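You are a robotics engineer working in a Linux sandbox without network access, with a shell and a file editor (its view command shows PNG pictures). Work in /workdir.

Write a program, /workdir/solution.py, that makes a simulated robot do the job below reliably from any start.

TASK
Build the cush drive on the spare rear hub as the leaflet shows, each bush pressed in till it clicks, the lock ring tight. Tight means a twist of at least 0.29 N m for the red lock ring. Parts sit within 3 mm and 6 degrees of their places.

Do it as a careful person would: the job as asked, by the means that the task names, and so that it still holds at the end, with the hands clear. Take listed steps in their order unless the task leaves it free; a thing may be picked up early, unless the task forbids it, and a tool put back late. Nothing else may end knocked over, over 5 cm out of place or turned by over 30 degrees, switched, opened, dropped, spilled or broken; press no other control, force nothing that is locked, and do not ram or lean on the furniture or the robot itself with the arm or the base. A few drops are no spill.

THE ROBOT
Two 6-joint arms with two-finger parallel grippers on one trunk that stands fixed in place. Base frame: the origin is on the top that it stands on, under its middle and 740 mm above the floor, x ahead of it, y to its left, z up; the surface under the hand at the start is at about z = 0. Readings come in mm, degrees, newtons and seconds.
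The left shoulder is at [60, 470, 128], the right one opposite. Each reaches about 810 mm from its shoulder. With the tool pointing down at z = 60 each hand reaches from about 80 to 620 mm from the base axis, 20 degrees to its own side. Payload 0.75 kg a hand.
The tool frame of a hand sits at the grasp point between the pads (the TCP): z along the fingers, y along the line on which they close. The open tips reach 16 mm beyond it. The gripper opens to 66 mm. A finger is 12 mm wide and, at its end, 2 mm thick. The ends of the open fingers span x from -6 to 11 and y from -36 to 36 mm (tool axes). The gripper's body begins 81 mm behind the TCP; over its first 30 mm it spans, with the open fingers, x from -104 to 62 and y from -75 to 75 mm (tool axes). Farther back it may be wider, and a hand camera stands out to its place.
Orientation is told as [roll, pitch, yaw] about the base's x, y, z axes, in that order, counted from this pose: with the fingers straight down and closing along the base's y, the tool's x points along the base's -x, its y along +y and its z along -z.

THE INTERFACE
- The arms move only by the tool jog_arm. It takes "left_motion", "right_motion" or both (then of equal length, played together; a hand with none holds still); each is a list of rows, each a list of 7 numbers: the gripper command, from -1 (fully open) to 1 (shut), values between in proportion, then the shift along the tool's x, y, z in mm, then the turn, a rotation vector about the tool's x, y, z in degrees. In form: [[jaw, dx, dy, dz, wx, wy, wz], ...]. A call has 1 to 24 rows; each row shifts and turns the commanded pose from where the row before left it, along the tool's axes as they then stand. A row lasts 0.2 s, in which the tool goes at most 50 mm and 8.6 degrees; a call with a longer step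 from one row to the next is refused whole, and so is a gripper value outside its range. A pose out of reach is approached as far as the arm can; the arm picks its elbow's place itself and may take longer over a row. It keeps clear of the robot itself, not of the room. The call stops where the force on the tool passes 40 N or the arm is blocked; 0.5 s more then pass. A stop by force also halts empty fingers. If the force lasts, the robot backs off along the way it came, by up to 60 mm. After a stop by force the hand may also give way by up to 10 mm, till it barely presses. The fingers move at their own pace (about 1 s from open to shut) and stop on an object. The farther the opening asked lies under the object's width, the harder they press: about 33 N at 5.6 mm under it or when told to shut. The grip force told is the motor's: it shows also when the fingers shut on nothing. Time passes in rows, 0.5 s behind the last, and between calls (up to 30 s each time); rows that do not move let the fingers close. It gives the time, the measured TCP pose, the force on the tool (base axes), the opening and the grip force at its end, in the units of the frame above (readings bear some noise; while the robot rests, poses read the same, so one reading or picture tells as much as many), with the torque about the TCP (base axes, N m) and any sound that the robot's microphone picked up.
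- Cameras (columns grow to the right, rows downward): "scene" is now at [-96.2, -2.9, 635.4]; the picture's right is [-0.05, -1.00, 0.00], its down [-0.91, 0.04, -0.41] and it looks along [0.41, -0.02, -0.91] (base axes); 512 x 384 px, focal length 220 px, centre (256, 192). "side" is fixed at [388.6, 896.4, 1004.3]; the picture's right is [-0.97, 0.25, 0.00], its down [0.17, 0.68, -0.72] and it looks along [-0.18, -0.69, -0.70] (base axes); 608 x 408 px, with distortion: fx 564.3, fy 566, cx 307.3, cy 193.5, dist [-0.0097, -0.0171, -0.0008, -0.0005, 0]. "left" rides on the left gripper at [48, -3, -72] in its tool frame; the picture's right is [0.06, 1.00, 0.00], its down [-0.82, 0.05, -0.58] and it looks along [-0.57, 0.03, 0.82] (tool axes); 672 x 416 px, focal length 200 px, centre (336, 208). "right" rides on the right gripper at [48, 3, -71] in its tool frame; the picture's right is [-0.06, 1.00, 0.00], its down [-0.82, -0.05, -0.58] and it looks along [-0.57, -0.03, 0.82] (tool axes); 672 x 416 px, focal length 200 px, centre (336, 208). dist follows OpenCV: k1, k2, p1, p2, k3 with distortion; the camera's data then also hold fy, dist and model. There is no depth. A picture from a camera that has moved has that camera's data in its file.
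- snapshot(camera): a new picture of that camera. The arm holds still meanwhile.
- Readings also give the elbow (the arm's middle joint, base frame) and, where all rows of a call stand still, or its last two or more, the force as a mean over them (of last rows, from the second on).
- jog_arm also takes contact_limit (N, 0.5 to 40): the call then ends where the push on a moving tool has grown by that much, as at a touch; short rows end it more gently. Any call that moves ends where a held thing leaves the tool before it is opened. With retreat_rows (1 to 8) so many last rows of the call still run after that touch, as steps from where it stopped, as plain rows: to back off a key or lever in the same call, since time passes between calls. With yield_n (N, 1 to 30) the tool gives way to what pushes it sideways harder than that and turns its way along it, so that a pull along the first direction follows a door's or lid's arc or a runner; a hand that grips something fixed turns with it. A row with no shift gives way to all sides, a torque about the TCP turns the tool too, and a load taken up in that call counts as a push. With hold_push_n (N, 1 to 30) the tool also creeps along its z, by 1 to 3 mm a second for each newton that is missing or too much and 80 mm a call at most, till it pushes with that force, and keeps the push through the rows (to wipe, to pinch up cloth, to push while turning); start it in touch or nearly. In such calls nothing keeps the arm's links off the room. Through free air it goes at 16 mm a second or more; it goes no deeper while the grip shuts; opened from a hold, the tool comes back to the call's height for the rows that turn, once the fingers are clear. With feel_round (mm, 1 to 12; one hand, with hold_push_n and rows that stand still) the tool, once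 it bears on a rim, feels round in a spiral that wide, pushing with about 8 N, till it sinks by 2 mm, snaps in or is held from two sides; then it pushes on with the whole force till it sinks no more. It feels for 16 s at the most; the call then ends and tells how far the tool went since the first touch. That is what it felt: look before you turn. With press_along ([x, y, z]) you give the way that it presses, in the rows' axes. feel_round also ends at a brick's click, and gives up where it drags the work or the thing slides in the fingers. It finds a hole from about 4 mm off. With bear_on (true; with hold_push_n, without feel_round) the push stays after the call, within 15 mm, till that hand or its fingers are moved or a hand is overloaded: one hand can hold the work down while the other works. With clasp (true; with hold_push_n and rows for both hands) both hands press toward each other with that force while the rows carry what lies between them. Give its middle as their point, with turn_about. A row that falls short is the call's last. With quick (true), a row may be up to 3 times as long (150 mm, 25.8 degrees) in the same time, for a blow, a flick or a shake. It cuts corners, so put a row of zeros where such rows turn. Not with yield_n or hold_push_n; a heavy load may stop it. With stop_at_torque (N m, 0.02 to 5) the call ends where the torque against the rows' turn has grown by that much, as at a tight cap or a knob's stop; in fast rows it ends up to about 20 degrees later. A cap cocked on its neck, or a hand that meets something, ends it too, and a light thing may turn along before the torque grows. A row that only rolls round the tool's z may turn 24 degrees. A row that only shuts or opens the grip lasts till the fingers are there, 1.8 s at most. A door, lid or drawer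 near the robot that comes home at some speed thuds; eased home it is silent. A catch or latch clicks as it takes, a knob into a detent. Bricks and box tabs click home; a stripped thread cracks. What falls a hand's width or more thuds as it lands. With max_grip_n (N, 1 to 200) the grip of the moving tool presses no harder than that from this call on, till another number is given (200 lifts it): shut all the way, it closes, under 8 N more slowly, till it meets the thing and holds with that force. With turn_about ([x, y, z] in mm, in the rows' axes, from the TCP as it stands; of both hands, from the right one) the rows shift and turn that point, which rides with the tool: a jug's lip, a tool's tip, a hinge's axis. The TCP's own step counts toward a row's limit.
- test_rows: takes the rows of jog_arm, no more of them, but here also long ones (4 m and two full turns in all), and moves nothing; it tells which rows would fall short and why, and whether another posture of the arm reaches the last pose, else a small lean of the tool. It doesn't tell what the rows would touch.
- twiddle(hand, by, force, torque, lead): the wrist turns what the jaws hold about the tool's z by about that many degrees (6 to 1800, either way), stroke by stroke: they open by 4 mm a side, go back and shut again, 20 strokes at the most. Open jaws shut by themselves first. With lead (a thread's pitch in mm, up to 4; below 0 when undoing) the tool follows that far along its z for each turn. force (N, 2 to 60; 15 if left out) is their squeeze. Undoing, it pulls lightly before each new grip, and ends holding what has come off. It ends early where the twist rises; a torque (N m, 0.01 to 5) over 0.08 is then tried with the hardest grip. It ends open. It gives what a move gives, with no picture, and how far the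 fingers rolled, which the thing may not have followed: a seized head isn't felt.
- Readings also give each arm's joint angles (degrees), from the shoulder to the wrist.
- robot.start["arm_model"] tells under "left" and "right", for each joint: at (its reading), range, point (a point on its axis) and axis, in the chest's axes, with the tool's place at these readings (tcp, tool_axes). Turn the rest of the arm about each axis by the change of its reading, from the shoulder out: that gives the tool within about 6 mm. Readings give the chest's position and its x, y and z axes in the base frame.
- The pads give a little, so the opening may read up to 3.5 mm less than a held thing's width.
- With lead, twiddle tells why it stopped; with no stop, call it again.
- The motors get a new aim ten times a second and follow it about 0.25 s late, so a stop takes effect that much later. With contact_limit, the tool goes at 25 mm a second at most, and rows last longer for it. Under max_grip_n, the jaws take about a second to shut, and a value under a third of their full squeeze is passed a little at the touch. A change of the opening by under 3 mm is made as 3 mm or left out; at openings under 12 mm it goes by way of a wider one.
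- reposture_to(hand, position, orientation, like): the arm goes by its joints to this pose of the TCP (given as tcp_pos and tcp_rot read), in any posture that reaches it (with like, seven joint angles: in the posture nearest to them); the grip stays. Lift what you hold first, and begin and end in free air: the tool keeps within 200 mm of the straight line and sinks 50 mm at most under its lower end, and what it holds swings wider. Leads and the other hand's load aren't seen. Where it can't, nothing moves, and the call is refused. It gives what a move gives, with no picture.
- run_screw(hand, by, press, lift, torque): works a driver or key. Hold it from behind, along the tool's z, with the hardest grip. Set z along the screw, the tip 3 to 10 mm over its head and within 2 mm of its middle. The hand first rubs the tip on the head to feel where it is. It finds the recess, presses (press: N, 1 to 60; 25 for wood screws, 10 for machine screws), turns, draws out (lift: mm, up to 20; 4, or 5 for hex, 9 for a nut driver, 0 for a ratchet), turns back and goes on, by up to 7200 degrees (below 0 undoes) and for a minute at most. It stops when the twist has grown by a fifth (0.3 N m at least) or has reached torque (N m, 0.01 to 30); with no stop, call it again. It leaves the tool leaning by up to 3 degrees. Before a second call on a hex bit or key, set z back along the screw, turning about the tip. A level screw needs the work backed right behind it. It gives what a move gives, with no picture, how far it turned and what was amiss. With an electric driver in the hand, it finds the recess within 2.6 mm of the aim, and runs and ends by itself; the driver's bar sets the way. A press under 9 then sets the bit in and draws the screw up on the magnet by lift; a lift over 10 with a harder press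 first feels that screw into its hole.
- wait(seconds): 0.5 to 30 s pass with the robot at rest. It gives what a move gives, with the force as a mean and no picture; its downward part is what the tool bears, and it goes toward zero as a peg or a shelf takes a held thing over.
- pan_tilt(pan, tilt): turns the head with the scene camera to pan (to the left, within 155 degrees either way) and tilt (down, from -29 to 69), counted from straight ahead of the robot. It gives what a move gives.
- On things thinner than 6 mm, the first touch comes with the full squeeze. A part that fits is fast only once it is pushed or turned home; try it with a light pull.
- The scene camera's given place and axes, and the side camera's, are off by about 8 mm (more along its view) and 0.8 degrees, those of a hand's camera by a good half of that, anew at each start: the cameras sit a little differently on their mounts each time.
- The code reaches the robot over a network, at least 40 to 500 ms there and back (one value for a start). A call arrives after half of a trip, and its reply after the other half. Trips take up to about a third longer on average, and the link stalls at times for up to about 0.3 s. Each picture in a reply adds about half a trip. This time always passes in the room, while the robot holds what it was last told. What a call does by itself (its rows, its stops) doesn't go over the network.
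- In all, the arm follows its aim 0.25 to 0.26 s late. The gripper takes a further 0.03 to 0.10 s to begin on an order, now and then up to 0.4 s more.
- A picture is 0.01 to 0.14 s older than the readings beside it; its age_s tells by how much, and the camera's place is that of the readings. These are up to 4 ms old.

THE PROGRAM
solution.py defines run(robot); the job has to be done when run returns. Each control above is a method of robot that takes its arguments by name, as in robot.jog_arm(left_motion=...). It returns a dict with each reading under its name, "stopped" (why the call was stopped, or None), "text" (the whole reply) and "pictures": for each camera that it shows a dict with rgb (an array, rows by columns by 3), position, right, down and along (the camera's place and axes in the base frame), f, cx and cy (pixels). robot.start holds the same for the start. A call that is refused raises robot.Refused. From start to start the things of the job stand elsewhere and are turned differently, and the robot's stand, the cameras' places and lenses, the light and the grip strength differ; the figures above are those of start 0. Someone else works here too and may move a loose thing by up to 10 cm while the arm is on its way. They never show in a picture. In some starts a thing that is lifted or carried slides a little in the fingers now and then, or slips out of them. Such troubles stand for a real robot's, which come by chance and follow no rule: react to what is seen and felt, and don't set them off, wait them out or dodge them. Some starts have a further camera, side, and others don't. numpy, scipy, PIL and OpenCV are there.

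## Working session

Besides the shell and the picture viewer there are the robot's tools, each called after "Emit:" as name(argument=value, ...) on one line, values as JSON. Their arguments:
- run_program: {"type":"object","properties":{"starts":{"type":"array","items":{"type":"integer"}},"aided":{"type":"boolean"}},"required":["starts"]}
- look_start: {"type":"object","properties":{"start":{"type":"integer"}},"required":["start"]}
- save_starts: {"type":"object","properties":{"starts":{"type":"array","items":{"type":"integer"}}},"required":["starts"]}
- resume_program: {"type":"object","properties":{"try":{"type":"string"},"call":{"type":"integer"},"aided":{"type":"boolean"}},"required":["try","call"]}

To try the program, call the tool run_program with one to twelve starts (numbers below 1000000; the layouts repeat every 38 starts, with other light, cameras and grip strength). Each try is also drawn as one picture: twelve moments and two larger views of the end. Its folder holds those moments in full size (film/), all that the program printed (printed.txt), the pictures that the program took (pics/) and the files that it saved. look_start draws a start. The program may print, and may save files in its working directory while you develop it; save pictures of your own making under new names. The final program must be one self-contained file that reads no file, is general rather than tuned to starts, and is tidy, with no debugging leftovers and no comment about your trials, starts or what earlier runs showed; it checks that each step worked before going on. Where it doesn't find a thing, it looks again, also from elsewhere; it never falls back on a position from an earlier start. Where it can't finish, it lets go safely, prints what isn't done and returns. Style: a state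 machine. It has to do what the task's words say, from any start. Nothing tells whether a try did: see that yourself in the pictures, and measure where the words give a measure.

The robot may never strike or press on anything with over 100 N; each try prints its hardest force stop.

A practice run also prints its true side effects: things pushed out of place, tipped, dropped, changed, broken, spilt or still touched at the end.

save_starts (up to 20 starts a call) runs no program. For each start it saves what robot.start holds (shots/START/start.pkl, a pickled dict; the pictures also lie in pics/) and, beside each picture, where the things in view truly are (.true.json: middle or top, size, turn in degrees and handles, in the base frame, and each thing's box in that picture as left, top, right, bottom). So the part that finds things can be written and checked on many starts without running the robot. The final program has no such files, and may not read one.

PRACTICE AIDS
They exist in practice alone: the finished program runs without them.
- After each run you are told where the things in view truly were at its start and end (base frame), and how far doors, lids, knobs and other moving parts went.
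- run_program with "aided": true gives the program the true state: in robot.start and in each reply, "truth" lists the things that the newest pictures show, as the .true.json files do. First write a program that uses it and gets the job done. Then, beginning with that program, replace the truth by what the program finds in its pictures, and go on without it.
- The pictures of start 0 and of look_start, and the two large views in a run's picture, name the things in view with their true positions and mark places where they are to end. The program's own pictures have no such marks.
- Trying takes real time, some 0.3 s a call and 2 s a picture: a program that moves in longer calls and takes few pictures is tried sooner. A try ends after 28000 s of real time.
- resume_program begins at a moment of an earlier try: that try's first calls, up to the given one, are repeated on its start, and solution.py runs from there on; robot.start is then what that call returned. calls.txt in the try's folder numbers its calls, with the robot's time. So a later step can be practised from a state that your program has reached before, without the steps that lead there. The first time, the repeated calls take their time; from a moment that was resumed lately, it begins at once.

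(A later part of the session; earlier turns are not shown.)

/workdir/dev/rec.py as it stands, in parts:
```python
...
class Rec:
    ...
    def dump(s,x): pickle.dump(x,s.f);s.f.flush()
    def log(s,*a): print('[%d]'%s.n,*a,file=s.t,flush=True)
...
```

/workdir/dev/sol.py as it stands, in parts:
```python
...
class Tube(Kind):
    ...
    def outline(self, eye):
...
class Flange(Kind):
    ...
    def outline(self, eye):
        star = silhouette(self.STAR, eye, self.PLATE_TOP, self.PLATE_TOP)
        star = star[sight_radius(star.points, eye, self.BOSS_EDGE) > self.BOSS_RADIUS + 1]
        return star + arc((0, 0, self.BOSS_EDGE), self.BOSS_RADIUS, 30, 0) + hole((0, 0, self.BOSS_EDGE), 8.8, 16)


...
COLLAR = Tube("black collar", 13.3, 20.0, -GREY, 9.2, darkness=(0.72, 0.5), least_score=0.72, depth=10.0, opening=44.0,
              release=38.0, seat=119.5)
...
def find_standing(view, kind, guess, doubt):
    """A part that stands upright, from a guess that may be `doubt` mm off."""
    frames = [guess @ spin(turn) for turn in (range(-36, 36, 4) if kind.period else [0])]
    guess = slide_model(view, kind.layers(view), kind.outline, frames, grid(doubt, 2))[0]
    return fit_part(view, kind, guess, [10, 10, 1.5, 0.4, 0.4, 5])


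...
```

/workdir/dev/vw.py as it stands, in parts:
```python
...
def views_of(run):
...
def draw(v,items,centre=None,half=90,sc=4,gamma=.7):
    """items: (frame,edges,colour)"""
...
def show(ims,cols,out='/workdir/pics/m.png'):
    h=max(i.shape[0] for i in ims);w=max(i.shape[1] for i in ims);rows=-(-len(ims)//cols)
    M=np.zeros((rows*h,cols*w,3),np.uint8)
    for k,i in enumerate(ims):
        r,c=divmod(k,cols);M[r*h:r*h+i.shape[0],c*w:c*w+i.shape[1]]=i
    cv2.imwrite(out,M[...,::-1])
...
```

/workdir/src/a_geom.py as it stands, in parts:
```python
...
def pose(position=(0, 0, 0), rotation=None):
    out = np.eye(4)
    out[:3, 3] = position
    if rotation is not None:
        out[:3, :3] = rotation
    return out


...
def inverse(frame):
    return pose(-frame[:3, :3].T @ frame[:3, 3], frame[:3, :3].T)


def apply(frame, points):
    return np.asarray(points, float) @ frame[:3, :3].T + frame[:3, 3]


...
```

```bash
cd /workdir && cat src/b_x_parts.py src/c_arm.py
```

```text
# ---------------------------------------------------------------- the parts
# A part's frame lies in the middle of its underside, z up. Edges point out of the material.

FINGER_TIP = 16.0
PAD_MIDDLE = 2.0


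def silhouette(edges, eye, bottom, top):
    """The outline of a prism: its lower edge where the wall faces the eye, else its upper one."""
    facing = ((eye - edges.points) * edges.across).sum(axis=1) > 0
    points = np.column_stack([edges.points[:, :2], np.where(facing, bottom, top)])
    return Edges(points, *edges.fields()[1:])


def hole(centre, radius, count, start=0.0, span=360.0):
    edges = arc(centre, radius, count, -1, 0, start, span)
    edges.across = -edges.across
    return edges


def carried(frame, edges):
    turn = frame[:3, :3].T
    return Edges(apply(frame, edges.points), edges.along @ turn, edges.across @ turn, edges.rise, edges.layer)


def fivefold(edges):
    return joined([carried(spin(72 * k), edges) for k in range(5)])


def sight_radius(points, eye, height):
    """How far from the axis the lines of sight to some points pass a given height."""
    crossing = eye + (points - eye) * ((height - eye[2]) / (points[:, 2:] - eye[2]))
    return np.hypot(crossing[:, 0], crossing[:, 1])


class Kind:
    """A kind of part: how it looks, how it is held and how it goes on.

    `core` holds points within its material and `halo` points just beside it. `hover`, `catches`
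    and `seat` are heights of its underside: over the hub, where it may be held up, and at home.
    """

    period = hues = None
    opening = release = 48.0
    force, softness, foot, least_score = 20.0, 0.0, 0.0, 0.6
    hover, catches = AXLE_TOP + 9, (AXLE_TOP,)
    held_spread = (2, 0.7, 0.3, 0.7, 3, 1e-3)

    def __init__(self, name, radius, height, tint, **handling):
        self.name, self.radius, self.height, self.tint = name, radius, height, np.float32(tint)
        self.steps = [(radius + 0.5, height)]
        vars(self).update(handling)

    def layers(self, view):
        return [view.colour @ self.tint]

    def grip(self, yaw, tilt):
        """The tool's pose in the part's frame when the fingertips hold its upper edge."""
        tips = self.height - self.depth + 6 * abs(math.sin(math.radians(tilt)))
        return hand_pose(UP * (tips + 3), yaw, tilt) @ pose([-PAD_MIDDLE, 0, 3 - FINGER_TIP])

    def grips(self):
        for tilt in (0, 10, -10, 18, -18, 26, -26):
            yield 0.5 * abs(tilt), [self.grip(yaw, tilt) for yaw in range(0, 360, 15)]

    def view_cost(self, tool, seat):
        return 0.0


class Tube(Kind):
    def __init__(self, name, radius, height, tint, bore, **handling):
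        super().__init__(name, radius, height, tint, **handling)
        self.bore, self.width = bore, 2 * radius
        self.core = np.concatenate(rims((0, 0), (radius + bore) / 2, (0.4 * height, height - 1), 12))
        self.halo = rims((0, 0), radius + 7, (0, height), 12)

    def outline(self, eye):
        pieces = [silhouette(arc((0, 0, 0), self.radius, 48, -1), eye, 0, self.height), self.inner_outline(eye)]
        half = math.degrees(math.acos(min(1.0, self.radius / max(math.hypot(eye[0], eye[1]), 1e-6))))
        if half > 25:
            for outward in (toward(heading(eye) + half), toward(heading(eye) - half)):
                foot = outward * self.radius
                pieces.append(stroke(foot, foot + UP * self.height, outward, int(self.height / 5), -1))
        return joined(pieces)

    def inner_outline(self, eye):
        edges = silhouette(hole((0, 0, 0), self.bore, 32), eye, 0, self.height)
        widest = np.maximum(*[sight_radius(edges.points, eye, height) for height in (0, self.height)])
        return edges[widest < self.bore + 0.01]


class Bush(Tube):
    def inner_outline(self, eye):
        return hole((0, 0, self.height), self.bore, 24)

    def view_cost(self, tool, seat):
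        """A pocket's x axis points away from the axle, which should not stand before the camera."""
        return 2 * (1 - tool[:2, 0] @ seat[:2, 0])


class Flange(Kind):
    period = 72
    PLATE_TOP, BOSS_EDGE, BOSS_RADIUS = 24.5, 45.5, 22.1
    STAR = fivefold(joined([arc((PITCH_RADIUS, 0, 0), 13.6, 14, -1, 0, -80, 160), arc((0, 0, 0), 34, 3, -1, 0, 29, 14),
                            stroke((31, 16, 0), (46, 13.6, 0), (0.15, 1, 0), 5, -1),
                            stroke((31, -16, 0), (46, -13.6, 0), (0.15, -1, 0), 5, -1)]))
    width, held_spread = 2 * BOSS_RADIUS, (2, 1, 0.5, 2, 3, 2)
    core, halo = rims((0, 0), 4, [BOSS_EDGE], 6)[0], rims((0, 0), 15, [BOSS_EDGE], 12)

    def outline(self, eye):
        star = silhouette(self.STAR, eye, self.PLATE_TOP, self.PLATE_TOP)
        star = star[sight_radius(star.points, eye, self.BOSS_EDGE) > self.BOSS_RADIUS + 1]
        return star + arc((0, 0, self.BOSS_EDGE), self.BOSS_RADIUS, 30, 0) + hole((0, 0, self.BOSS_EDGE), 8.8, 16)


class Sprocket(Kind):
    period = 72
    SLOT_RADIUS, SLOT_HALF_WIDTH, SLOT_HALF_ANGLE = 73.9, 12.3, 16.8
    HOLES = hole((0, 0, 0), 22.5, 40) + fivefold(hole((PITCH_RADIUS, 0, 0), 5.1, 12))
    SLOTS = fivefold(joined([
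        arc((0, 0, 0), SLOT_RADIUS - SLOT_HALF_WIDTH, 10, -1, 0, 36 - SLOT_HALF_ANGLE, 2 * SLOT_HALF_ANGLE),
        hole((0, 0, 0), SLOT_RADIUS + SLOT_HALF_WIDTH, 12, 36 - SLOT_HALF_ANGLE, 2 * SLOT_HALF_ANGLE),
        hole(SLOT_RADIUS * toward(36 + SLOT_HALF_ANGLE), SLOT_HALF_WIDTH, 10, 36 + SLOT_HALF_ANGLE, 180),
        hole(SLOT_RADIUS * toward(36 - SLOT_HALF_ANGLE), SLOT_HALF_WIDTH, 10, 216 - SLOT_HALF_ANGLE, 180)]))
    width, held_spread = 29.0, (3, 3, 3, 6, 6, 3)
    core = np.concatenate([rims((0, 0), 94, [6], 24)[0], rims((0, 0), 32, [6], 8)[0]])
    halo = np.concatenate([rims((0, 0), 112, [6], 24), rims((0, 0), 12, [6], 8)], axis=1)

    def outline(self, eye):
        holes = silhouette(self.HOLES, eye, 0, self.height - 0.4)
        return holes[holes.points[:, 2] > 0] + silhouette(self.SLOTS, eye, 0.4, self.height - 0.4)

    def grips(self):
        spoke = hand_pose([self.SLOT_RADIUS, 0, self.height - self.depth], 0) @ pose([-PAD_MIDDLE, 0, -FINGER_TIP])
        yield 0.0, [spin(turn) @ spoke for turn in range(0, 360, 72)]


GREY = np.full(3, 1 / 3)
BUSH = Bush("orange bush", 14.6, 27.0, (1, 0, -1), 9.8, hues=(4, 24), depth=8.0, force=200.0, opening=46.0, release=38.0,
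            softness=0.0043, hover=104.0, seat=62.0)
SPACER = Tube("blue spacer", 15.6, 11.0, (-1, 0, 1), 9.3, hues=(195, 235), depth=8.0, release=37.0, seat=HUB_TOP)
FLANGE = Flange("drive flange", 59.6, 47.0, GREY, darkness=(0.95, 0.7), least_score=0.45, depth=13.0, force=200.0,
                opening=62.0, release=56.0, catches=(127.0, 89.0), seat=72.5, steps=[(60, 31), (23, 47)])
SPROCKET = Sprocket("sprocket", 104.0, 6.0, (0.5, 0.5, -1), hues=(34, 56), foot=20.0, depth=12.0, force=200.0,
                    opening=40.0, release=34.0, catches=(119.5, 103.5), seat=97.5)
RING = Tube("red lock ring", 28.6, 14.0, (1, -1, 0), 22.8, hues=(-14, 5), depth=10.0, opening=66.0, release=66.0,
            catches=(119.5,), seat=108.5)
COLLAR = Tube("black collar", 13.3, 20.0, -GREY, 9.2, darkness=(0.72, 0.5), least_score=0.72, depth=10.0, opening=44.0,
              release=38.0, seat=119.5)
BUSH_END = Bush("end of a seated bush", BUSH.radius, BUSH.seat + BUSH.height - HUB_TOP, BUSH.tint, BUSH.bore)


def fit_part(view, kind, guess, spread, reaches=(5, 3, 2, 2)):
    spread = [*spread[:5], spread[5] if kind.period else 1e-3]
    return fit_model(view, kind.layers(view), kind.outline, guess, spread, reaches)


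def find_standing(view, kind, guess, doubt):
    """A part that stands upright, from a guess that may be `doubt` mm off."""
    frames = [guess @ spin(turn) for turn in (range(-36, 36, 4) if kind.period else [0])]
    guess = slide_model(view, kind.layers(view), kind.outline, frames, grid(doubt, 2))[0]
    return fit_part(view, kind, guess, [10, 10, 1.5, 0.4, 0.4, 5])


def fit_held(view, kind, hold, spread):
    """A part between the fingers. Its frame is given in the tool's; `spread` counts at the pads."""
    pads = pose([PAD_MIDDLE, 0, FINGER_TIP - 4], (hold @ spin(heading(hold[1]) - 90))[:3, :3])
    in_pads = inverse(pads) @ hold
    squeezed = np.diag([1, 1 - kind.softness * view.grip_force, 1, 1]) @ in_pads

    def outline(eye):
        return carried(squeezed, kind.outline(apply(np.linalg.inv(squeezed), eye)))

    fit = fit_model(view, kind.layers(view), outline, view.tool @ pads, spread, (8, 5, 3, 2, 2))
    fit.frame = inverse(view.tool) @ fit.frame @ in_pads
    return fit


def find_held(view, kind, hold):
    """A held part that may have slid or swung between the pads."""
    pads, spread = pose([PAD_MIDDLE, 0, FINGER_TIP - 4]), np.maximum(kind.held_spread, (4, 0, 3, 0, 8, 0))
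    guesses = [pads @ small_pose([0, 0, slide, 0, swing, 0]) @ inverse(pads) @ hold
               for slide in (0, 4) for swing in (0, -10, 10, -20, 20, -30, 30)]
    return max((fit_held(view, kind, guess, spread) for guess in guesses), key=lambda fit: fit.count)
# ---------------------------------------------------------------- the robot

OPEN_WIDTH = 66.0
SHUT = 1.0
FINGER_SHAPE = np.array([(-2.5, -0.5, 17), (10, -0.5, 17), (10, 3.7, 15), (16.5, 17.5, -17), (21, 150, -15),
                         (-30, 150, -62), (-31, 7, -62)])
LEAST_TURN = np.array([0.05, 0.15, 0.08, 0.1, 0.1, 0.2])


def jaw_for(width):
    return float(np.clip(1 - 2 * width / OPEN_WIDTH, -1, 1))


class Link:
    """Passes calls to the robot, keeps the newest readings and listens for a click."""

    def __init__(self, robot):
        self.robot, self.reply, self.clicked = robot, robot.start, False

    def listen(self, reply):
        heard = " ".join(line for line in reply["text"].splitlines() if "heard" in line)
        self.clicked |= "snap" in heard or "click" in heard
        return reply

    def call(self, control, **arguments):
        self.reply = self.listen(getattr(self.robot, control)(**arguments))
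        return self.reply

    def picture(self, camera):
        return self.listen(self.robot.snapshot(camera=camera))["pictures"][camera]


class Arm:
    """One arm, moved in true poses: its calibration and its joints' friction are allowed for."""

    # Corrections: base shift (3) and tilt (2), joint offsets (6), camera shift (3) and turn (3).
    SPREAD = np.array([3, 3, 2, 0.3, 0.3, 1.5, 0.4, 0.5, 3, 2.5, 4, 4, 4, 4, 0.4, 0.4, 0.4])

    def __init__(self, link, side):
        self.link, self.side = link, side
        self.errors = np.zeros(len(self.SPREAD))
        self.jaw = -1.0
        self.aim = self.q
        self.mount = inverse(read_pose(link.reply, side)) @ View.told_frame(link.reply["pictures"][side])

    @property
    def q(self):
        return joints(self.side, read_pose(self.link.reply, self.side))

    @property
    def width(self):
        return self.link.reply[self.side + "_gripper_width"]

    @property
    def force(self):
        return np.array(self.link.reply[self.side + "_ft_force"])

    @property
    def twist(self):
        return self.link.reply[self.side + "_torque"][2]

    @property
    def tool(self):
        return self.true_tool(self.q, self.errors)

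    def base_error(self, errors):
        pivot = pose(shoulder(self.side))
        return pivot @ small_pose([*errors[:5], 0]) @ inverse(pivot)

    def true_tool(self, q, errors):
        return self.base_error(errors) @ forward(self.side, q + errors[5:11])

    def true_camera(self, told, errors):
        q = joints(self.side, told @ inverse(self.mount))
        return self.true_tool(q, errors) @ self.camera_in_tool(errors)

    def camera_in_tool(self, errors):
        return pose(errors[11:14]) @ self.mount @ pose(rotation=rot(errors[14:]))

    def q_for(self, tool):
        return joints(self.side, inverse(self.base_error(self.errors)) @ tool) - self.errors[5:11]

    def q_near(self, tool):
        return self.q_for(within_reach(self.side, tool))

    def reaches(self, tool):
        q = self.q_for(tool)
        return bool(np.all(q > JOINT_LOW) and np.all(q < JOINT_HIGH))

    def look(self):
        picture = self.link.picture(self.side)
        told = View.told_frame(picture)
        view = View(picture, self.true_camera(told, self.errors))
        view.told, view.grip_force = told, self.link.reply[self.side + "_gripper_force"]
        view.tool = view.frame @ inverse(self.camera_in_tool(self.errors))
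        for side in (-1, 1):
            view.hide(apply(view.tool, (FINGER_SHAPE + [0, self.width / 2, 0]) * [1, side, 1]))
        return view

    # -- moving

    def between(self, start, end, step):
        """Joint angles along a path that swings round the shoulder and keeps the wrist in range."""
        def polar(q):
            tool = forward(self.side, q)
            arm = tool[:3, 3] - shoulder(self.side)
            swing = heading(arm)
            local = rot_z(-swing) @ tool[:3, :3] @ DOWN
            axis = np.cross(UP, local[:, 2])
            tip = axis * math.degrees(math.acos(min(1, local[2, 2]))) / max(np.linalg.norm(axis), 1e-9)
            twist = heading((rot(-tip) @ local)[:, 0])
            return np.array([swing, math.hypot(arm[0], arm[1]), arm[2], tip[0], tip[1], twist])

        def unfold(values):
            swing, radius, height, tip_x, tip_y, twist = values
            return pose(shoulder(self.side) + radius * toward(swing) + UP * height,
                        rot_z(swing) @ rot([tip_x, tip_y, 0]) @ rot_z(twist) @ DOWN)

        first, last = polar(start), polar(end)
        change = last - first
        length = math.hypot(math.radians(change[0]) * max(first[1], last[1]), *change[1:3])
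        turn = math.hypot(change[0] + change[5], *change[3:5])
        count = max(1, math.ceil(length / step), math.ceil(turn / 7.5))
        tools = [unfold(first + change * (k + 1) / count) for k in range(count)]
        return [joints(self.side, within_reach(self.side, tool)) for tool in tools]

    def rows_to(self, start, end):
        """Rows that take the motors' aim from one set of joint angles to another."""
        before, after = forward(self.side, start), forward(self.side, end)
        change = inverse(before) @ after
        turn = rotvec(change)
        if np.linalg.norm(change[:3, 3]) > 49 or np.linalg.norm(turn) > 8.5:
            return self.rows_to(start, (start + end) / 2) + self.rows_to((start + end) / 2, end)
        return [[self.jaw, *map(float, change[:3, 3]), *map(float, turn)]]

    def follow(self, route, touching=False, **options):
        """Moves through joint angles, with each aim led by the joint's lag."""
        rows, aim, held, going = [], self.aim, self.q, np.zeros(6)
        for index, q in enumerate(route):
            way = np.sign(q - held)
            worth = ((np.array(route[index:]) - held) * way).max(axis=0) > LEAST_TURN
            moving = worth | (way == going)
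            going, held = np.where(moving, way, going), np.where(moving, q, held)
            falling, rising = joint_lag(q)
            following = np.where(moving, q + np.where(going > 0, rising, falling), aim)
            rows += self.rows_to(aim, following)
            aim = following
        before = self.q
        reply = self.send(rows, **options)
        self.aim = self.q if reply["stopped"] else aim
        if not touching and not reply["stopped"]:
            self.learn_aim(np.where(np.abs(self.q - before) > 0.15, going, 0))
        return reply

    def nudge(self, shift=(0, 0, 0), turn=0.0, about=None, rest=1):
        """Shifts the motors' aim and turns it about an upright line, wherever the tool is held back."""
        aimed = self.true_tool(self.aim, self.errors)
        pivot = pose(aimed[:3, 3] if about is None else about)
        aim = self.q_for(shifted(pivot @ spin(turn) @ inverse(pivot) @ aimed, shift))
        reply = self.send(self.rows_to(self.aim, aim) + self.still(rest))
        self.aim = self.q if reply["stopped"] else aim
        return reply

    def roll(self, angle, step, rest=0, **options):
        """Turns the hand about the tool's z axis, by `step` degrees a row at most."""
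        count = math.ceil(abs(angle) / step)
        reply = self.send([[self.jaw, 0, 0, 0, 0, 0, float(angle) / count]] * count + self.still(rest), **options)
        self.aim = self.q if reply["stopped"] else self.aim + [0, 0, 0, 0, 0, SIGN[self.side] * angle]
        return reply

    def feel_down(self, push, width):
        """Feels round for a hole under the held part and pushes it in; then takes the push off."""
        down = [float(value) for value in -self.tool[2, :3]]
        self.send(self.still(3), hold_push_n=push, feel_round=width, press_along=down)
        self.aim = self.q
        for _ in range(4):
            if self.force[2] < 9:
                break
            self.nudge(UP * (self.force[2] - 4) / 1.3)
        self.aim = self.q

    def relax(self):
        """Takes the push off by bringing the motors' aim back to where the joints stand."""
        q = self.q
        aim = np.clip(self.aim, *[q + 0.5 * lag for lag in joint_lag(q)])
        self.send(self.rows_to(self.aim, aim) + self.still(1))
        self.aim = aim

    def learn_aim(self, going, gain=0.6):
        """Corrects the belief about the motors' aim from where the joints came to rest."""
        q = self.q
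        falling, rising = joint_lag(q)
        aim = np.clip(self.aim, q + falling - 0.15, q + rising + 0.15)
        self.aim = np.where(going != 0, aim + gain * (q + np.where(going > 0, rising, falling) - aim), aim)

    def send(self, rows, **options):
        for first in range(0, len(rows), 24):
            reply = self.link.call("jog_arm", **{self.side + "_motion": rows[first:first + 24]}, **options)
            if reply["stopped"]:
                break
        return reply

    def still(self, count):
        return [[self.jaw, 0, 0, 0, 0, 0, 0]] * count

    def move(self, *tools, step=35.0, **options):
        for tool in tools:
            reply = self.follow(self.between(self.q, self.q_near(tool), step), **options)
            if reply["stopped"]:
                break
        return reply

    def set_jaw(self, jaw, **options):
        self.jaw = jaw
        return self.send(self.still(2), **options)


class Calibration:
    """Finds both arms' errors and the hub's pose from the hands' views of the hub."""

    def __init__(self, arms, hub):
        self.arms, self.hub, self.sightings = arms, hub, []

    def add(self, arm, view, fit):
        noise = np.linalg.inv(fit.information + 1e-6 * np.eye(6)) + np.diag([0.15] * 3 + [0.08] * 3) ** 2
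        weight = np.linalg.cholesky(np.linalg.inv(noise)).T
        self.sightings.append((arm, view.told, inverse(view.frame) @ fit.frame, weight))
        self.solve()

    def unpack(self, values):
        size = len(Arm.SPREAD)
        hub = pose([values[0], values[1], HUB_TOP], rot_z(values[2]))
        return hub, {side: values[3 + k * size:3 + (k + 1) * size] for k, side in enumerate(self.arms)}

    def misfit(self, values):
        hub, errors = self.unpack(values)
        terms = [errors[side] / Arm.SPREAD for side in self.arms]
        for arm, told, seen, weight in self.sightings:
            gap = inverse(arm.true_camera(told, errors[arm.side]) @ seen) @ hub
            terms.append(weight @ np.concatenate([gap[:3, 3], np.degrees(cv2.Rodrigues(gap[:3, :3])[0].ravel())]))
        return np.concatenate(terms)

    def solve(self):
        values = np.concatenate([self.hub[:2, 3], [heading(self.hub[:, 0])]] + [arm.errors for arm in self.arms.values()])
        for _ in range(2):
            misfit = self.misfit(values)
            slopes = np.stack([(self.misfit(values + 1e-3 * unit) - misfit) / 1e-3 for unit in np.eye(len(values))], 1)
            values = values - np.linalg.lstsq(slopes, misfit, rcond=None)[0]
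        self.hub, errors = self.unpack(values)
        for side, arm in self.arms.items():
            arm.errors = errors[side]
        self.worst = float(np.abs(self.misfit(values)).max())
```

```bash
cd /workdir && cat src/d_room.py src/e_survey.py dev/wrap.py dev/vw.py lg solution.py
```

```text
# ---------------------------------------------------------------- keeping clear

def slab(xs, ys, z, pad):
    """Points (x, y, z, pad) that cover a rectangle across the tool."""
    x, y = np.meshgrid(*[np.linspace(low, high, 1 + math.ceil((high - low) / 14)) for low, high in (xs, ys)])
    return np.stack([x.ravel(), y.ravel(), np.full(x.size, z), np.full(x.size, pad)], 1)


HAND_BODY = np.concatenate([slab((-38, 25), (-77, 77), -75, 5), slab((25, 62), (-14, 14), -70, 6),
                            slab((-120, -45), (-35, 35), -99, 5), slab((-120, -115), (-35, 35), -138, 5),
                            [(0, 0, z, 50) for z in (-150, -180, -210)]])
FINGER_BODY = np.concatenate([slab(xs, (0, thickness), z, 0) for z, xs, thickness in (
    (16, (-2, 9), 3), (8, (-4, 11), 6), (0, (-7, 13), 10), (-9, (-10, 16), 14), (-18, (-14, 20), 18),
    (-31, (-21, 25), 23), (-45, (-28, 30), 27), (-60, (-26, 26), 28))])


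def hand_points(opening):
    finger = FINGER_BODY + [0, opening / 2, 0, 0]
    return np.concatenate([HAND_BODY, finger, finger * [1, -1, 1, 1]])


def load_points(kind, hold):
    """Points round the underside of a part that lies at `hold` in the tool's frame."""
    rims = [arc((0, 0, 0), radius, 6 + int(radius / 2), 0).points for radius in np.arange(kind.radius, 0, -16)]
    points = apply(hold, np.concatenate(rims))
    return np.column_stack([points, np.zeros(len(points))])


class Room:
    """What stands on the bench: upright columns (x, y, radius, top), boxes and the leaflet."""

    ROBOT = [(0, 0, 53, 34), (0, 0, 47, 54), (0, 0, 35, 100)] \
        + [(*shoulder(side)[:2], radius, top) for side in SIGN for radius, top in ((102, 20), (68, 170))]
    MAST = (-15, 0, 33, 700)
    # In the axes of the hub's stand: the cans, and as (x, y, half length, half width, top) its plate and the pans.
    CANS = [(370, 480, 40, 216), (370, -480, 40, 216), (250, -486, 47, 68)]
    BOXES = np.array([(0, 0, 85, 85, 8), (195, 480, 244, 77, 21), (195, -480, 244, 77, 21)], float)

    def __init__(self, hub, leaflet, parts):
        self.bench, self.leaflet = at_height(hub, 0), leaflet
        fixed = [(0, 0, 76, HUB_TOP - 4), (0, 0, AXLE_RADIUS, AXLE_TOP)] + self.CANS
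        self.columns = np.array([self.MAST] + self.ROBOT
                                + [(*apply(self.bench, (x, y, 0))[:2], radius, top) for x, y, radius, top in fixed]
                                + [column for part in parts for column in part.columns()], float)

    def clearance(self, tool, body):
        points, pads = apply(tool, body[:, :3]), body[:, 3]
        if (points[:, 2] - pads).min() < 0:
            return 0.0
        near = self.columns[np.hypot(*(self.columns[:, :2] - tool[:2, 3]).T) < self.columns[:, 2] + 260]
        aside = np.hypot(points[:, :1] - near[:, 0], points[:, 1:2] - near[:, 1]) - near[:, 2]
        to_columns = np.maximum(aside, points[:, 2:] - near[:, 3]).min(axis=1, initial=99.0)
        aside = (np.abs(apply(inverse(self.bench), points)[:, None, :2] - self.BOXES[:, :2]) - self.BOXES[:, 2:4]).max(axis=2)
        to_boxes = np.maximum(aside, points[:, 2:] - self.BOXES[:, 4]).min(axis=1)
        x, y, z = apply(inverse(self.leaflet), points).T
        to_leaflet = np.maximum(LEAFLET_SLOPE * z - x, np.abs(y) - LEAFLET_HALF_WIDTH - 10)
        return float((np.minimum.reduce([to_columns, to_boxes, to_leaflet]) - pads).min())

    def solids(self, margin):
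        """Sets of points whose convex hulls cover what stands here."""
        for column in self.columns[1:]:
            yield np.concatenate(rims(column, column[2] + margin, np.linspace(0, column[3], 2 + int(column[3] / 40))))
        yield np.concatenate([rims((-0.19 * height, 0), 30 + margin, [height])[0] for height in range(0, 401, 50)])
        for x, y, length, width, top in self.BOXES:
            yield apply(self.bench, grid(1, 0.25, (0, 1)) * (length + margin, width + margin, top) + (x, y, 0))
        sheet = grid(1, 0.25, np.linspace(0, 1, 8)) * (50 + margin, LEAFLET_HALF_WIDTH + 3 * margin, 280) + (50, 0, 0)
        yield apply(self.leaflet, sheet + sheet[:, 2:] * (LEAFLET_SLOPE, 0, 0))

    def places(self, step):
        """Places all over the bench's top."""
        x, y = np.meshgrid(np.arange(-335, 400, step), np.arange(-410, 410, step))
        places = np.column_stack([x.ravel(), y.ravel(), np.zeros(x.size)])
        return apply(self.bench, places[np.hypot(places[:, 0], places[:, 1]) > 70])


class Part:
    def __init__(self, kind, frame):
        self.kind, self.frame = kind, frame

    @property
    def place(self):
        return self.frame[:3, 3]

    def covers(self, place):
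        return flat_distance(self.place, place) < self.kind.radius + 8

    def columns(self):
        return [(*self.place[:2], radius, self.place[2] + top) for radius, top in self.kind.steps]


def strain(arm, room, tools, body):
    """How awkward some poses are for an arm; infinite if one is out of reach or touches something."""
    angles = np.array([arm.q_for(tool) for tool in tools])
    if np.any(angles < JOINT_LOW) or np.any(angles > JOINT_HIGH):
        return math.inf
    gap = room.clearance(tools[0], body)
    if gap < 1:
        return math.inf
    stretch = max(0, 55 - angles[:, 2].min())
    return 0.12 * max(0, 14 - gap) ** 2 + 0.015 * stretch ** 2 + 0.01 * abs(angles[0, 5]) + 0.03 * abs(angles[0, 3])


def best_placing(arm, room, kind, grip, seats):
    """The easiest of some seats, and of the turns that the part allows there: (strain, the part's frame)."""
    body, options = hand_points(kind.release), []
    for seat in seats:
        for turn in range(0, 360, kind.period or 15):
            frame = seat @ spin(turn)
            tool = frame @ grip
            cost = strain(arm, room, [tool, raised(tool, kind.hover - kind.seat)], body)
            options.append((cost + kind.view_cost(tool, seat), frame))
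    return min(options, key=lambda option: option[0])


def plan_grasp(arms, room, part, seats):
    """The easiest way to take a part to one of its seats: (strain, arm, tool pose in the part's frame)."""
    kind, best = part.kind, (math.inf, None, None)
    for tilt_cost, grips in kind.grips():
        for arm in arms:
            if tilt_cost >= best[0]:
                continue
            body = hand_points(kind.opening)
            picks = [(tilt_cost + strain(arm, room, [part.frame @ grip, raised(part.frame @ grip, 15)], body), grip)
                     for grip in grips]
            for cost, grip in sorted(picks, key=lambda pick: pick[0])[:4 if kind.period else 1]:
                if cost < best[0]:
                    cost += best_placing(arm, room, kind, grip, seats)[0]
                    best = min(best, (cost, arm, grip), key=lambda plan: plan[0])
    return best


def plan_way(arm, room, goal, body):
    """Poses that take the hand up, across and down to the goal: the lowest way that keeps clear."""
    start, options = arm.tool, []
    lowest = max(start[2, 3], goal[2, 3])
    between = shoulder(arm.side) + 300 * toward(heading(goal[:3, 3] - shoulder(arm.side)) / 2)
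    for height in np.arange(lowest, max(lowest + 1, 250), 25):
        ends = [at_height(start, height), at_height(goal, height)]
        swings = [rot_z(heading(between - shoulder(arm.side)) - heading(end[:3, 3] - shoulder(arm.side))) for end in ends]
        turning = [pose([*between[:2], height], swing @ end[:3, :3]) for swing, end in zip(swings, ends)]
        for way in (ends, [ends[0], *turning, ends[1]]):
            angles = [arm.q_near(tool) for tool in way]
            route = [q for pair in zip(angles, angles[1:]) for q in arm.between(*pair, 20)]
            gaps = [room.clearance(arm.true_tool(q, arm.errors), body) for q in angles[:1] + route]
            if min(gaps) >= min(18, gaps[0] - 1, gaps[-1] - 1) and min(gaps) > 6:
                return way + [goal]
            options.append((min(gaps), way + [goal]))
    return max(options, key=lambda option: option[0])[1]
# ---------------------------------------------------------------- finding the loose parts

def ramp(values, low, high):
    return np.clip((values - low) / (high - low), 0, 1)


class Survey:
    """Searches one picture for loose parts, the large ones first."""

    FAINT = 0.33

    def __init__(self, view, room):
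        self.view = copy.copy(view)
        for solid in room.solids(3 + view.eye[2] / 100):
            self.view.hide_solid(solid)
        self.reach = 1.2 * view.eye[2] + 40
        places = room.places(3.0)
        self.places = places[np.hypot(*(places - view.eye).T[:2]) < self.reach]
        pixels = view.project(places[::7])
        colours = nearest(view.colour, pixels[self.view.shows(pixels)])
        greys = colours[colours.min(axis=1) > 0.65 * colours.max(axis=1)]
        balanced = view.colour / (np.median(greys, axis=0) if len(greys) > 20 else 128)
        self.hue, self.saturation, self.value = cv2.split(cv2.cvtColor(np.float32(balanced), cv2.COLOR_RGB2HSV))

    def likeness(self, kind):
        """How much each pixel looks like the kind's core."""
        if kind.hues is None:
            return ramp(self.value, *kind.darkness) * ramp(self.saturation * self.value, 0.2, 0.1)
        low, high = kind.hues
        beside = np.abs(wrap(self.hue - (low + high) / 2)) - (high - low) / 2
        return ramp(beside, 3, 0) * ramp(self.saturation, 0.15, 0.4) * ramp(self.value, 0.12, 0.25)

    def shown(self, kind, place):
        return self.view.shows(self.view.project(place + np.concatenate([kind.core, kind.halo[-1]]))).mean()

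    def scores(self, kind, likeness, places):
        inner = self.view.project(places[:, None] + kind.core)
        outer = self.view.project(places[:, None, None] + kind.halo)
        shown, clear = self.view.shows(inner), self.view.shows(outer).all(axis=1)
        filled = (nearest(likeness, inner) * shown).sum(axis=1) / np.maximum(shown.sum(axis=1), 0.6 * len(kind.core))
        spilt = np.where(clear, nearest(likeness, outer).min(axis=1), 0.0 if kind.hues else 0.7).mean(axis=1)
        return filled - spilt

    def spot(self, kind, places):
        """Yields (frame, score) of what looks like the kind at some places, the best first."""
        likeness = self.likeness(kind)
        probes = self.view.project(places[:, None] + kind.core[::5])
        places = places[(nearest(likeness, probes) * self.view.shows(probes)).mean(axis=1) > 0.2]
        for _ in range(7):
            scores = self.scores(kind, likeness, places) if len(places) else np.zeros(0)
            places, scores = places[scores > self.FAINT], scores[scores > self.FAINT]
            if not len(places):
                return
            near = np.hypot(*(places - places[scores.argmax()]).T[:2]) < (12 if kind is FLANGE else 1.6 * kind.radius)
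            frame, score = pose(places[near & (scores > scores.max() - 0.06)].mean(axis=0)), scores.max()
            if kind is FLANGE:
                frames = [frame @ spin(turn) for turn in range(0, 72, 6)]
                frame, score = slide_model(self.view, [self.value / 0.15], kind.outline, frames, grid(4, 2), 1.5, 1.0)
            yield frame, score
            places = places[~near]

    def update(self, parts, certain=None):
        """Brings a list of loose parts up to date; the one that is `certain` stays as it is."""
        for kind in (SPROCKET, RING, BUSH, SPACER, FLANGE, COLLAR):
            unseen = [part for part in parts if part.kind is kind]
            for frame, score in self.spot(kind, self.places + UP * kind.foot):
                place = frame[:3, 3]
                shown = self.shown(kind, place) if score > kind.least_score else 0
                known = min(unseen, key=lambda part: flat_distance(part.place, place), default=None)
                if known and flat_distance(known.place, place) < 22 + kind.radius / 3:
                    unseen.remove(known)
                    if known is not certain and shown > 0.85:
                        known.frame = frame
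                elif shown > 0.65 and (kind.hues or not any(part.covers(place) for part in parts)):
                    parts.append(Part(kind, frame))
                else:
                    continue
                for radius, top in kind.steps:
                    self.view.hide_solid(np.concatenate(rims(place, radius + 1, (place[2], place[2] + top))))
            for part in unseen:
                in_reach = flat_distance(part.place, self.view.eye) < self.reach - 20
                if part is not certain and in_reach and self.shown(kind, part.place) > 0.85:
                    parts.remove(part)
import sys,traceback; sys.path.insert(0,'/workdir/dev')
import sol
from rec import *
class Rec2(Rec):
    def dump(s,x):
        super().dump(x)
        if x[0] in('cal','start'): s.T=getattr(s,'T',None) or (x[0]=='start' and x[2].get('truth'));return
        r=x[2];n=[l for l in r['text'].split('\n') if l.strip() and not l.startswith(('left','right','chest','head','clock','stops so far'))]
        if x[0]=='snapshot': n=[l for l in n if 'heard' in l]
        if n or r.get('stopped'): s.log('  >>',' | '.join(n).replace('; the commanded pose is now the measured one','').replace(' tool went since the first touch','').replace('it sank and bears again, or is held from two sides','sank')[:200])
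def go(robot,replay=None):
    robot=Rec2(robot,replay);last=[None]
    def log(*a):
        if isinstance(a[0],tuple): robot.dump(a[0]);return
        if a[0]=='map':
            last[0]=a;return
        if last[0]: robot.log(*last[0]);last[0]=None
        robot.log(*a)
        if a[0] in('free','sits','ring') and job.part and robot.last.get('truth'):
            w={'sprocket':'quick','red lock ring':'lock'}.get(job.part.kind.name,job.part.kind.name.split()[-1]);p=job.arm.tool[:3,3]
            t=sorted([t for t in robot.last['truth'] if w in t['name']],key=lambda t:np.linalg.norm(t['centre']-p))
            if t:
                F=job.arm.tool@job.hold if job.hold is not None else job.seat
                robot.log('  TRUE-belief',t[0]['centre']-sol.apply(F,[0,0,job.part.kind.height/2]),'tilt',t[0]['tilt'],'vs %.1f'%sol.lean(F))
    sol.LOG=log;job=sol.Job(robot)
    try: job.run()
    except Exception: robot.log(traceback.format_exc());raise
import sys,glob,os; sys.path.insert(0,'/workdir/dev')
from sol import *
from rec import *
class L_: pass
def views_of(run):
    C=load(run);link=L_();link.reply=C[0][2]
    arms={s:Arm(link,s) for s in ('left','right')}
    cal=[c for c in C if c[0]=='cal'][-1]
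    for s in arms: arms[s].errors=cal[1][s]
    d=sorted(glob.glob(f'/workdir/runs/{run}*'))[-1]
    out={};last=C[0][2];n=0
    for name,kw,r in C[1:]:
        if name=='cal': continue
        n+=1
        if name=='snapshot':
            s=kw['camera']
            if s not in arms: out[n]=View(r['pictures'][s]);out[n].side=s;out[n].truth=r.get('truth');continue
            a=arms[s];link.reply=last;link.picture=lambda c:r['pictures'][c]
            v=a.look();v.w=last[s+'_gripper_width'];v.side=s;v.truth=r.get('truth');v.arm=a;out[n]=v
        elif 'left_tcp_pos' in r: last=r
    return out,cal[2],C
def draw(v,items,centre=None,half=90,sc=4,gamma=.7):
    """items: (frame,edges,colour)"""
    im=(255*(v.rgb/255.)**gamma).astype(np.uint8)
    c=np.round(v.project(centre)).astype(int);x0=int(np.clip(c[0]-half,0,im.shape[1]-2*half));y0=int(np.clip(c[1]-half,0,im.shape[0]-2*half))
    im=cv2.resize(im[y0:y0+2*half,x0:x0+2*half],None,fx=sc,fy=sc,interpolation=cv2.INTER_CUBIC)
    for T,e,col in items:
        px=v.project(apply(T,e.points if hasattr(e,'points') else e));ok=v.shows(px)
        for p,k in zip(px,ok):
            q=(p-[x0,y0]+.5)*sc-.5
            if k: cv2.circle(im,(int(round(q[0])),int(round(q[1]))),1,col,-1)
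    return cv2.rotate(im,cv2.ROTATE_180) if v.side in('left','right') else im
def show(ims,cols,out='/workdir/pics/m.png'):
    h=max(i.shape[0] for i in ims);w=max(i.shape[1] for i in ims);rows=-(-len(ims)//cols)
    M=np.zeros((rows*h,cols*w,3),np.uint8)
    for k,i in enumerate(ims):
        r,c=divmod(k,cols);M[r*h:r*h+i.shape[0],c*w:c*w+i.shape[1]]=i
    cv2.imwrite(out,M[...,::-1])
def rect(v,c,z,half,step,g=10):
    im=v.from_above(v.rgb,(c[0]-half,c[1]-half),(c[0]+half,c[1]+half),z,step).copy()
    im=(255*(im/255.)**.7).astype(np.uint8)
    for r in np.arange(g,half,g): cv2.circle(im,(int(half/step),)*2,int(round(r/step)),(0,255,255),1,cv2.LINE_AA)
    return im
#!/bin/bash
cat /workdir/runs/$1/log.txt | sed 's/  */ /g; s/\[ /[/g; s/ \]/]/g'
import sys; sys.path.insert(0,'/workdir/dev')
from wrap import go
def run(robot): go(robot)
```

```bash
cd /workdir && export OMP_NUM_THREADS=1 && ./lg 028_start14 | grep -n -A14 "choose 9" | head -40; cat > dev/t39.py <<'E'
from vw import *
ims=[]
for run,ns in (('028_start12',(390,394)),('028_start14',None)):
    V,hub,C=views_of(run)
    if ns is None: ns=sorted(V)[-2:]
    for n in ns:
        v=V[n];t=[t for t in v.truth if 'collar' in t['name']][0]
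        g=pose([*t['centre'][:2],0])
        f=find_standing(v,COLLAR,g,20)
        print(n,t['centre'],f.frame[:3,3],f.share)
        ims.append(draw(v,[(f.frame,COLLAR.outline(apply(inverse(f.frame),v.eye)),(0,255,0))] if n==ns[0] else [],f.frame[:3,3],half=50,sc=5))
show(ims,2)
E
cd dev && python3 t39.py
```

```text
413:[435] == choose 9 t=689
414-[435] plan black collar [18.56 -275.04 0.] cost 6.0 ('right', 0)
415-[435] == locate 9 t=689
416-[438] mv z80.4 [1.61 0.15 2.41] [-0.3 0. 4.1] w65.7
417-[439] found [15.86 -283.75 -1.14] [-2.7 -8.71 -1.14] share 0.32 26
418-[439] map col(18,-284)
419:[439] == choose 9 t=696
420-[439] plan black collar [17.87 -284.07 0.] cost 6.0 ('right', 0)
421-[439] == locate 9 t=696
422-[442] mv z77.8 [-0.65 -0.51 -0.21] [-1.9 6.5 -0.4] w65.7
423-[443] found [15.09 -283.8 -0.86] [-2.78 0.28 -0.86] share 0.37 30
424-[443] map col(17,-285)
425:[443] == choose 9 t=700
426-[443] plan black collar [16.91 -285.11 0.] cost 6.0 ('right', 0)
427-[443] == locate 9 t=700
428-[446] mv z78.6 [-0.28 0.71 0.57] [0.5 -5.2 -0.8] w65.7
429-[447] found [16.5 -284.1 -0.13] [-0.41 1.01 -0.13] share 0.38 31
430-[447] map col(17,-285)
431:[447] == choose 9 t=704
432-[447] plan black collar [16.91 -285.11 0.] cost 6.0 ('right', 0)
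433-[447] == locate 9 t=704
434-[450] mv z79.4 [0.04 0.22 1.36] [0.6 -5.1 0.4] w65.7
435-[451] found [16.48 -284.09 -0.52] [-0.42 1.02 -0.52] share 0.32 26
436-[451] map col(17,-285)
437:[451] == choose 9 t=708
438-[451] plan black collar [16.91 -285.11 0.] cost 6.0 ('right', 0)
439-[451] == locate 9 t=708
440-[454] mv z78.8 [0.02 0.35 0.78] [2.5 -5.9 0.3] w65.7
441-[455] found [14.79 -284.03 -0.71] [-2.12 1.08 -0.71] share 0.30 25
442-[455] map col(17,-285)
443:[455] == choose 9 t=712
444-[455] plan black collar [16.91 -285.11 0.] cost 6.0 ('right', 0)
445-[455] == locate 9 t=712
446-[458] mv z77.6 [-0.56 -0.19 -0.43] [1.1 1.2 3.6] w65.7
447-[459] found [15.22 -283.89 -1.26] [-1.69 1.21 -1.26] share 0.33 27
448-[459] map col(17,-285)
449:[459] == choose 9 t=716
450-[459] plan black collar [16.91 -285.11 0.] cost 6.0 ('right', 0)
451-[459] == locate 9 t=716
452-[462] mv z77.0 [-0.45 -0.59 -1.03] [0.6 0.1 -2.1] w65.7
390 [46.0, -251.0, 10.0] [  46.63 -255.8    -0.87] 0.34146341463414637
394 [46.0, -251.0, 10.0] [  45.13 -255.81   -0.42] 0.375
479 [16.0, -279.0, 10.0] [  16.4  -284.05   -0.64] 0.32926829268292684
483 [16.0, -279.0, 10.0] [  15.06 -283.9    -1.03] 0.35365853658536583
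```

View /workdir/pics/m.png

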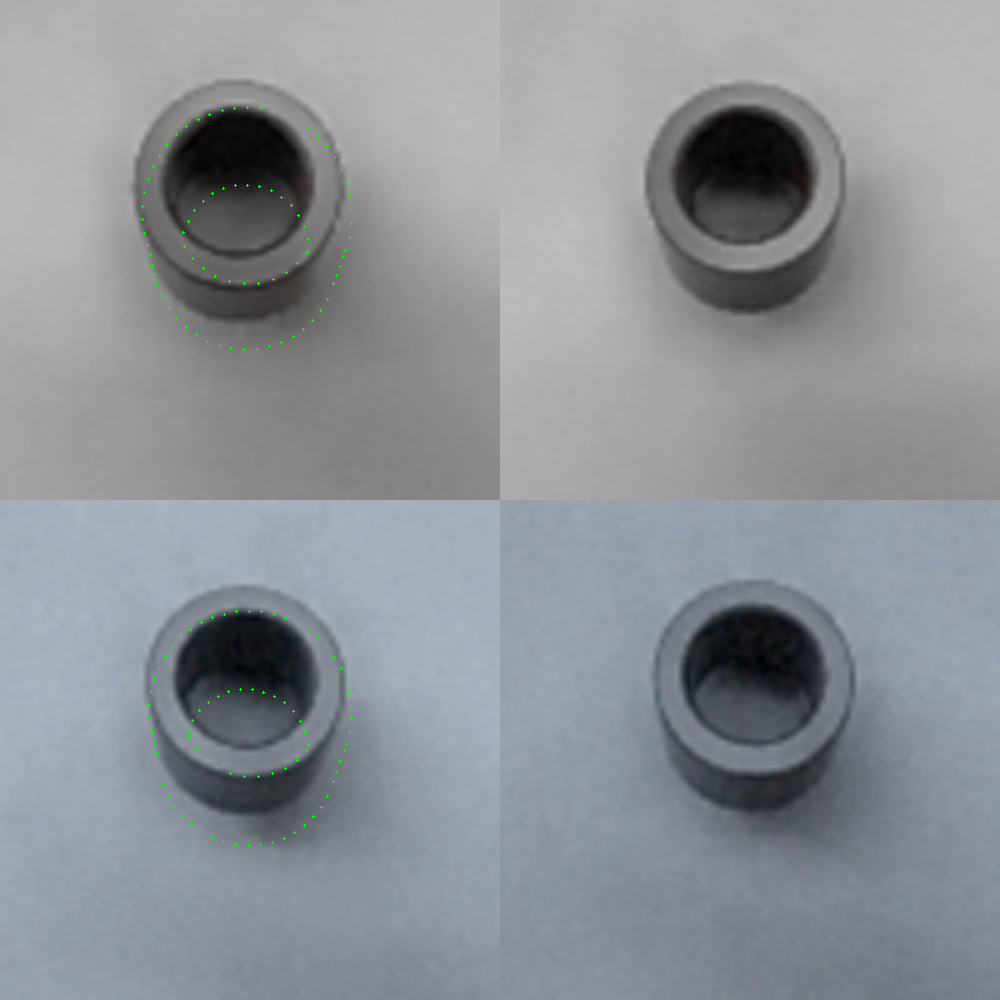

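```bash
cd /workdir && export OMP_NUM_THREADS=1 && cat > dev/t40.py <<'E'
from vw import *
import re,pickle
ims=[];D=[]
for s in (2,4,6,8,10,11,12,13,14,15):
    run=f'028_start{s}'
    V,hub,C=views_of(run)
    L=open(f'/workdir/runs/{run}/log.txt').read().split('\n')
    on=False;k=0
    for l in L:
        if 'plan black' in l: on=True
        elif '] plan ' in l: on=False
        m=re.match(r'\[(\d+)\] (found|again|held|sits)',l)
        if on and m and k<5:
            k+=1
            n=int(m.group(1));v=V[n];t=[t for t in v.truth if 'collar' in t['name']]
            if not t: continue
            t=t[0];print(s,l[:150])
            D.append((s,n,m.group(2),v,t['centre']));v.arm=None
            im=draw(v,[],np.array(t['centre']),half=60,sc=1.6,gamma=1);ims.append(im)
pickle.dump(D,open('/tmp/collar.pkl','wb'))
show(ims,10)
E
cd dev && python3 t40.py | sed 's/  */ /g' | cut -c1-90
```

```text
2 [383] found [ 186.61 -133.65 -1. ] [ 2.34 -3.67 -1. ] share 0.67 53
2 [386] again [-0.21 -0.03 -0.87] share 0.72 54
2 [391] held [-0.67 -0.02 -0.04] [ 0.03 -1.41 -0.01] share 0.80 45
2 [395] held [-0.06 -0.03 -0.04] [ 0. -0.25 -0. ] share 0.93 52
2 [408] sits black collar [-0.16 -1.17 3.03] [-4.49 0.63 -0. ] share 0.55 41
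4 [514] found [154.22 88.93 -1.69] [ 0.06 6.93 -1.69] share 0.66 53
4 [517] again [-0.12 0.06 0.34] share 0.64 50
4 [522] held [1.05 0.27 0.2 ] [-0.24 -1.47 -0. ] share 0.70 43
4 [526] held [-0.16 -0.04 0.23] [ 0.03 -0.29 0. ] share 0.70 42
4 [536] sits black collar [0.2 4.28 3.62] [ 6.92 -0.99 0. ] share 0.40 33
6 [438] found [ 214.9 -262.68 -0.37] [-1.16 -4.54 -0.37] share 0.69 56
6 [441] again [-0.02 0.42 -1.15] share 0.69 54
6 [446] held [-0.34 0.19 0.1 ] [-0.21 -1.01 0. ] share 0.88 52
6 [450] held [-0.42 -0.15 -0.03] [ 0.14 -1.04 0.01] share 0.74 45
6 [460] sits black collar [-1.32 -0.05 3.3 ] [-0.19 -0.69 0. ] share 0.29 23
8 [426] found [412.56 -3.66 -4.55] [ 0.53 4.48 -4.55] share 0.78 56
8 [435] again [ 0.09 -0.06 0.94] share 0.84 57
8 [440] held [-1.08 0.14 0.1 ] [-0.03 -0.31 0.01] share 0.84 31
8 [444] held [ 0.11 0.11 -0.07] [-0.05 0.81 0.02] share 0.97 36
8 [462] sits black collar [-0.46 0.07 -3.64] [-1.2 -1.41 0.02] share 0.70 47
10 [445] found [ 316.33 -402.1 -1.8 ] [ 7.43 -3.08 -1.8 ] share 0.78 62
10 [448] again [-0.2 -0.29 1.31] share 0.77 60
10 [453] held [-0.4 -0.56 -0.27] [ 0.05 -0.29 -0. ] share 0.93 56
10 [457] held [-0.17 -0.12 -0.06] [ 0.23 -0.88 0. ] share 0.85 52
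10 [467] sits black collar [-1.15 -2.02 8.5 ] [-0.53 5.21 -0.01] share 0.42 32
11 [451] found [ 78.17 -79.19 -1.91] [-4.35 -3.16 -1.91] share 0.77 63
11 [457] again [ 0.1 -0.14 -0.15] share 0.72 58
11 [462] held [-0.32 0.29 0.13] [ 0.1 -0.52 0. ] share 0.84 53
11 [466] held [-0.1 -0.04 0.04] [ 0.24 -0.25 0. ] share 0.77 48
11 [477] sits black collar [ 0.22 -0.74 -4.72] [ 5.69 -0.47 -0.02] share 0.53 41
12 [390] found [ 46.69 -255.79 -0.71] [-2.2 -8.41 -0.71] share 0.34 28
12 [394] found [ 46. -255.72 -0.58] [-1.1 0.61 -0.58] share 0.40 32
12 [398] found [ 46.5 -255.45 -0.46] [-0.6 0.88 -0.46] share 0.40 32
12 [402] found [ 46.58 -255.42 -0.49] [-0.51 0.91 -0.49] share 0.35 28
12 [406] found [ 46.53 -255.37 -0.61] [-0.57 0.96 -0.61] share 0.39 31
13 [444] found [151.29 -79.24 -2.12] [-3.12 -2.11 -2.12] share 0.74 58
13 [447] again [ 0.11 0.64 -0.55] share 0.75 55
13 [452] held [-0.28 -0.18 -0.08] [ 0.1 -2.07 -0.02] share 0.84 43
13 [456] held [-0. -0.04 -0.01] [ 0.02 0.02 -0. ] share 0.77 40
13 [466] sits black collar [-0.28 0.22 -2.19] [-6.23 3.08 0. ] share 0.66 47
14 [439] found [ 15.86 -283.75 -1.14] [-2.7 -8.71 -1.14] share 0.32 26
14 [443] found [ 15.09 -283.8 -0.86] [-2.78 0.28 -0.86] share 0.37 30
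14 [447] found [ 16.5 -284.1 -0.13] [-0.41 1.01 -0.13] share 0.38 31
14 [451] found [ 16.48 -284.09 -0.52] [-0.42 1.02 -0.52] share 0.32 26
14 [455] found [ 14.79 -284.03 -0.71] [-2.12 1.08 -0.71] share 0.30 25
15 [404] found [ 90.65 -108.39 -2.66] [-0.24 6.97 -2.66] share 0.75 59
15 [407] again [ 0.11 -0.59 -0.69] share 0.69 51
15 [412] held [-0.73 0.06 -0.06] [-0.05 -1.84 0.01] share 0.87 45
15 [416] held [ 0.07 0. -0.11] [ 0.06 0.04 -0.01] share 0.63 33
15 [426] sits black collar [ 0.11 -0.27 -1.34] [ 4.24 -0.35 -0. ] share 0.50 37
```

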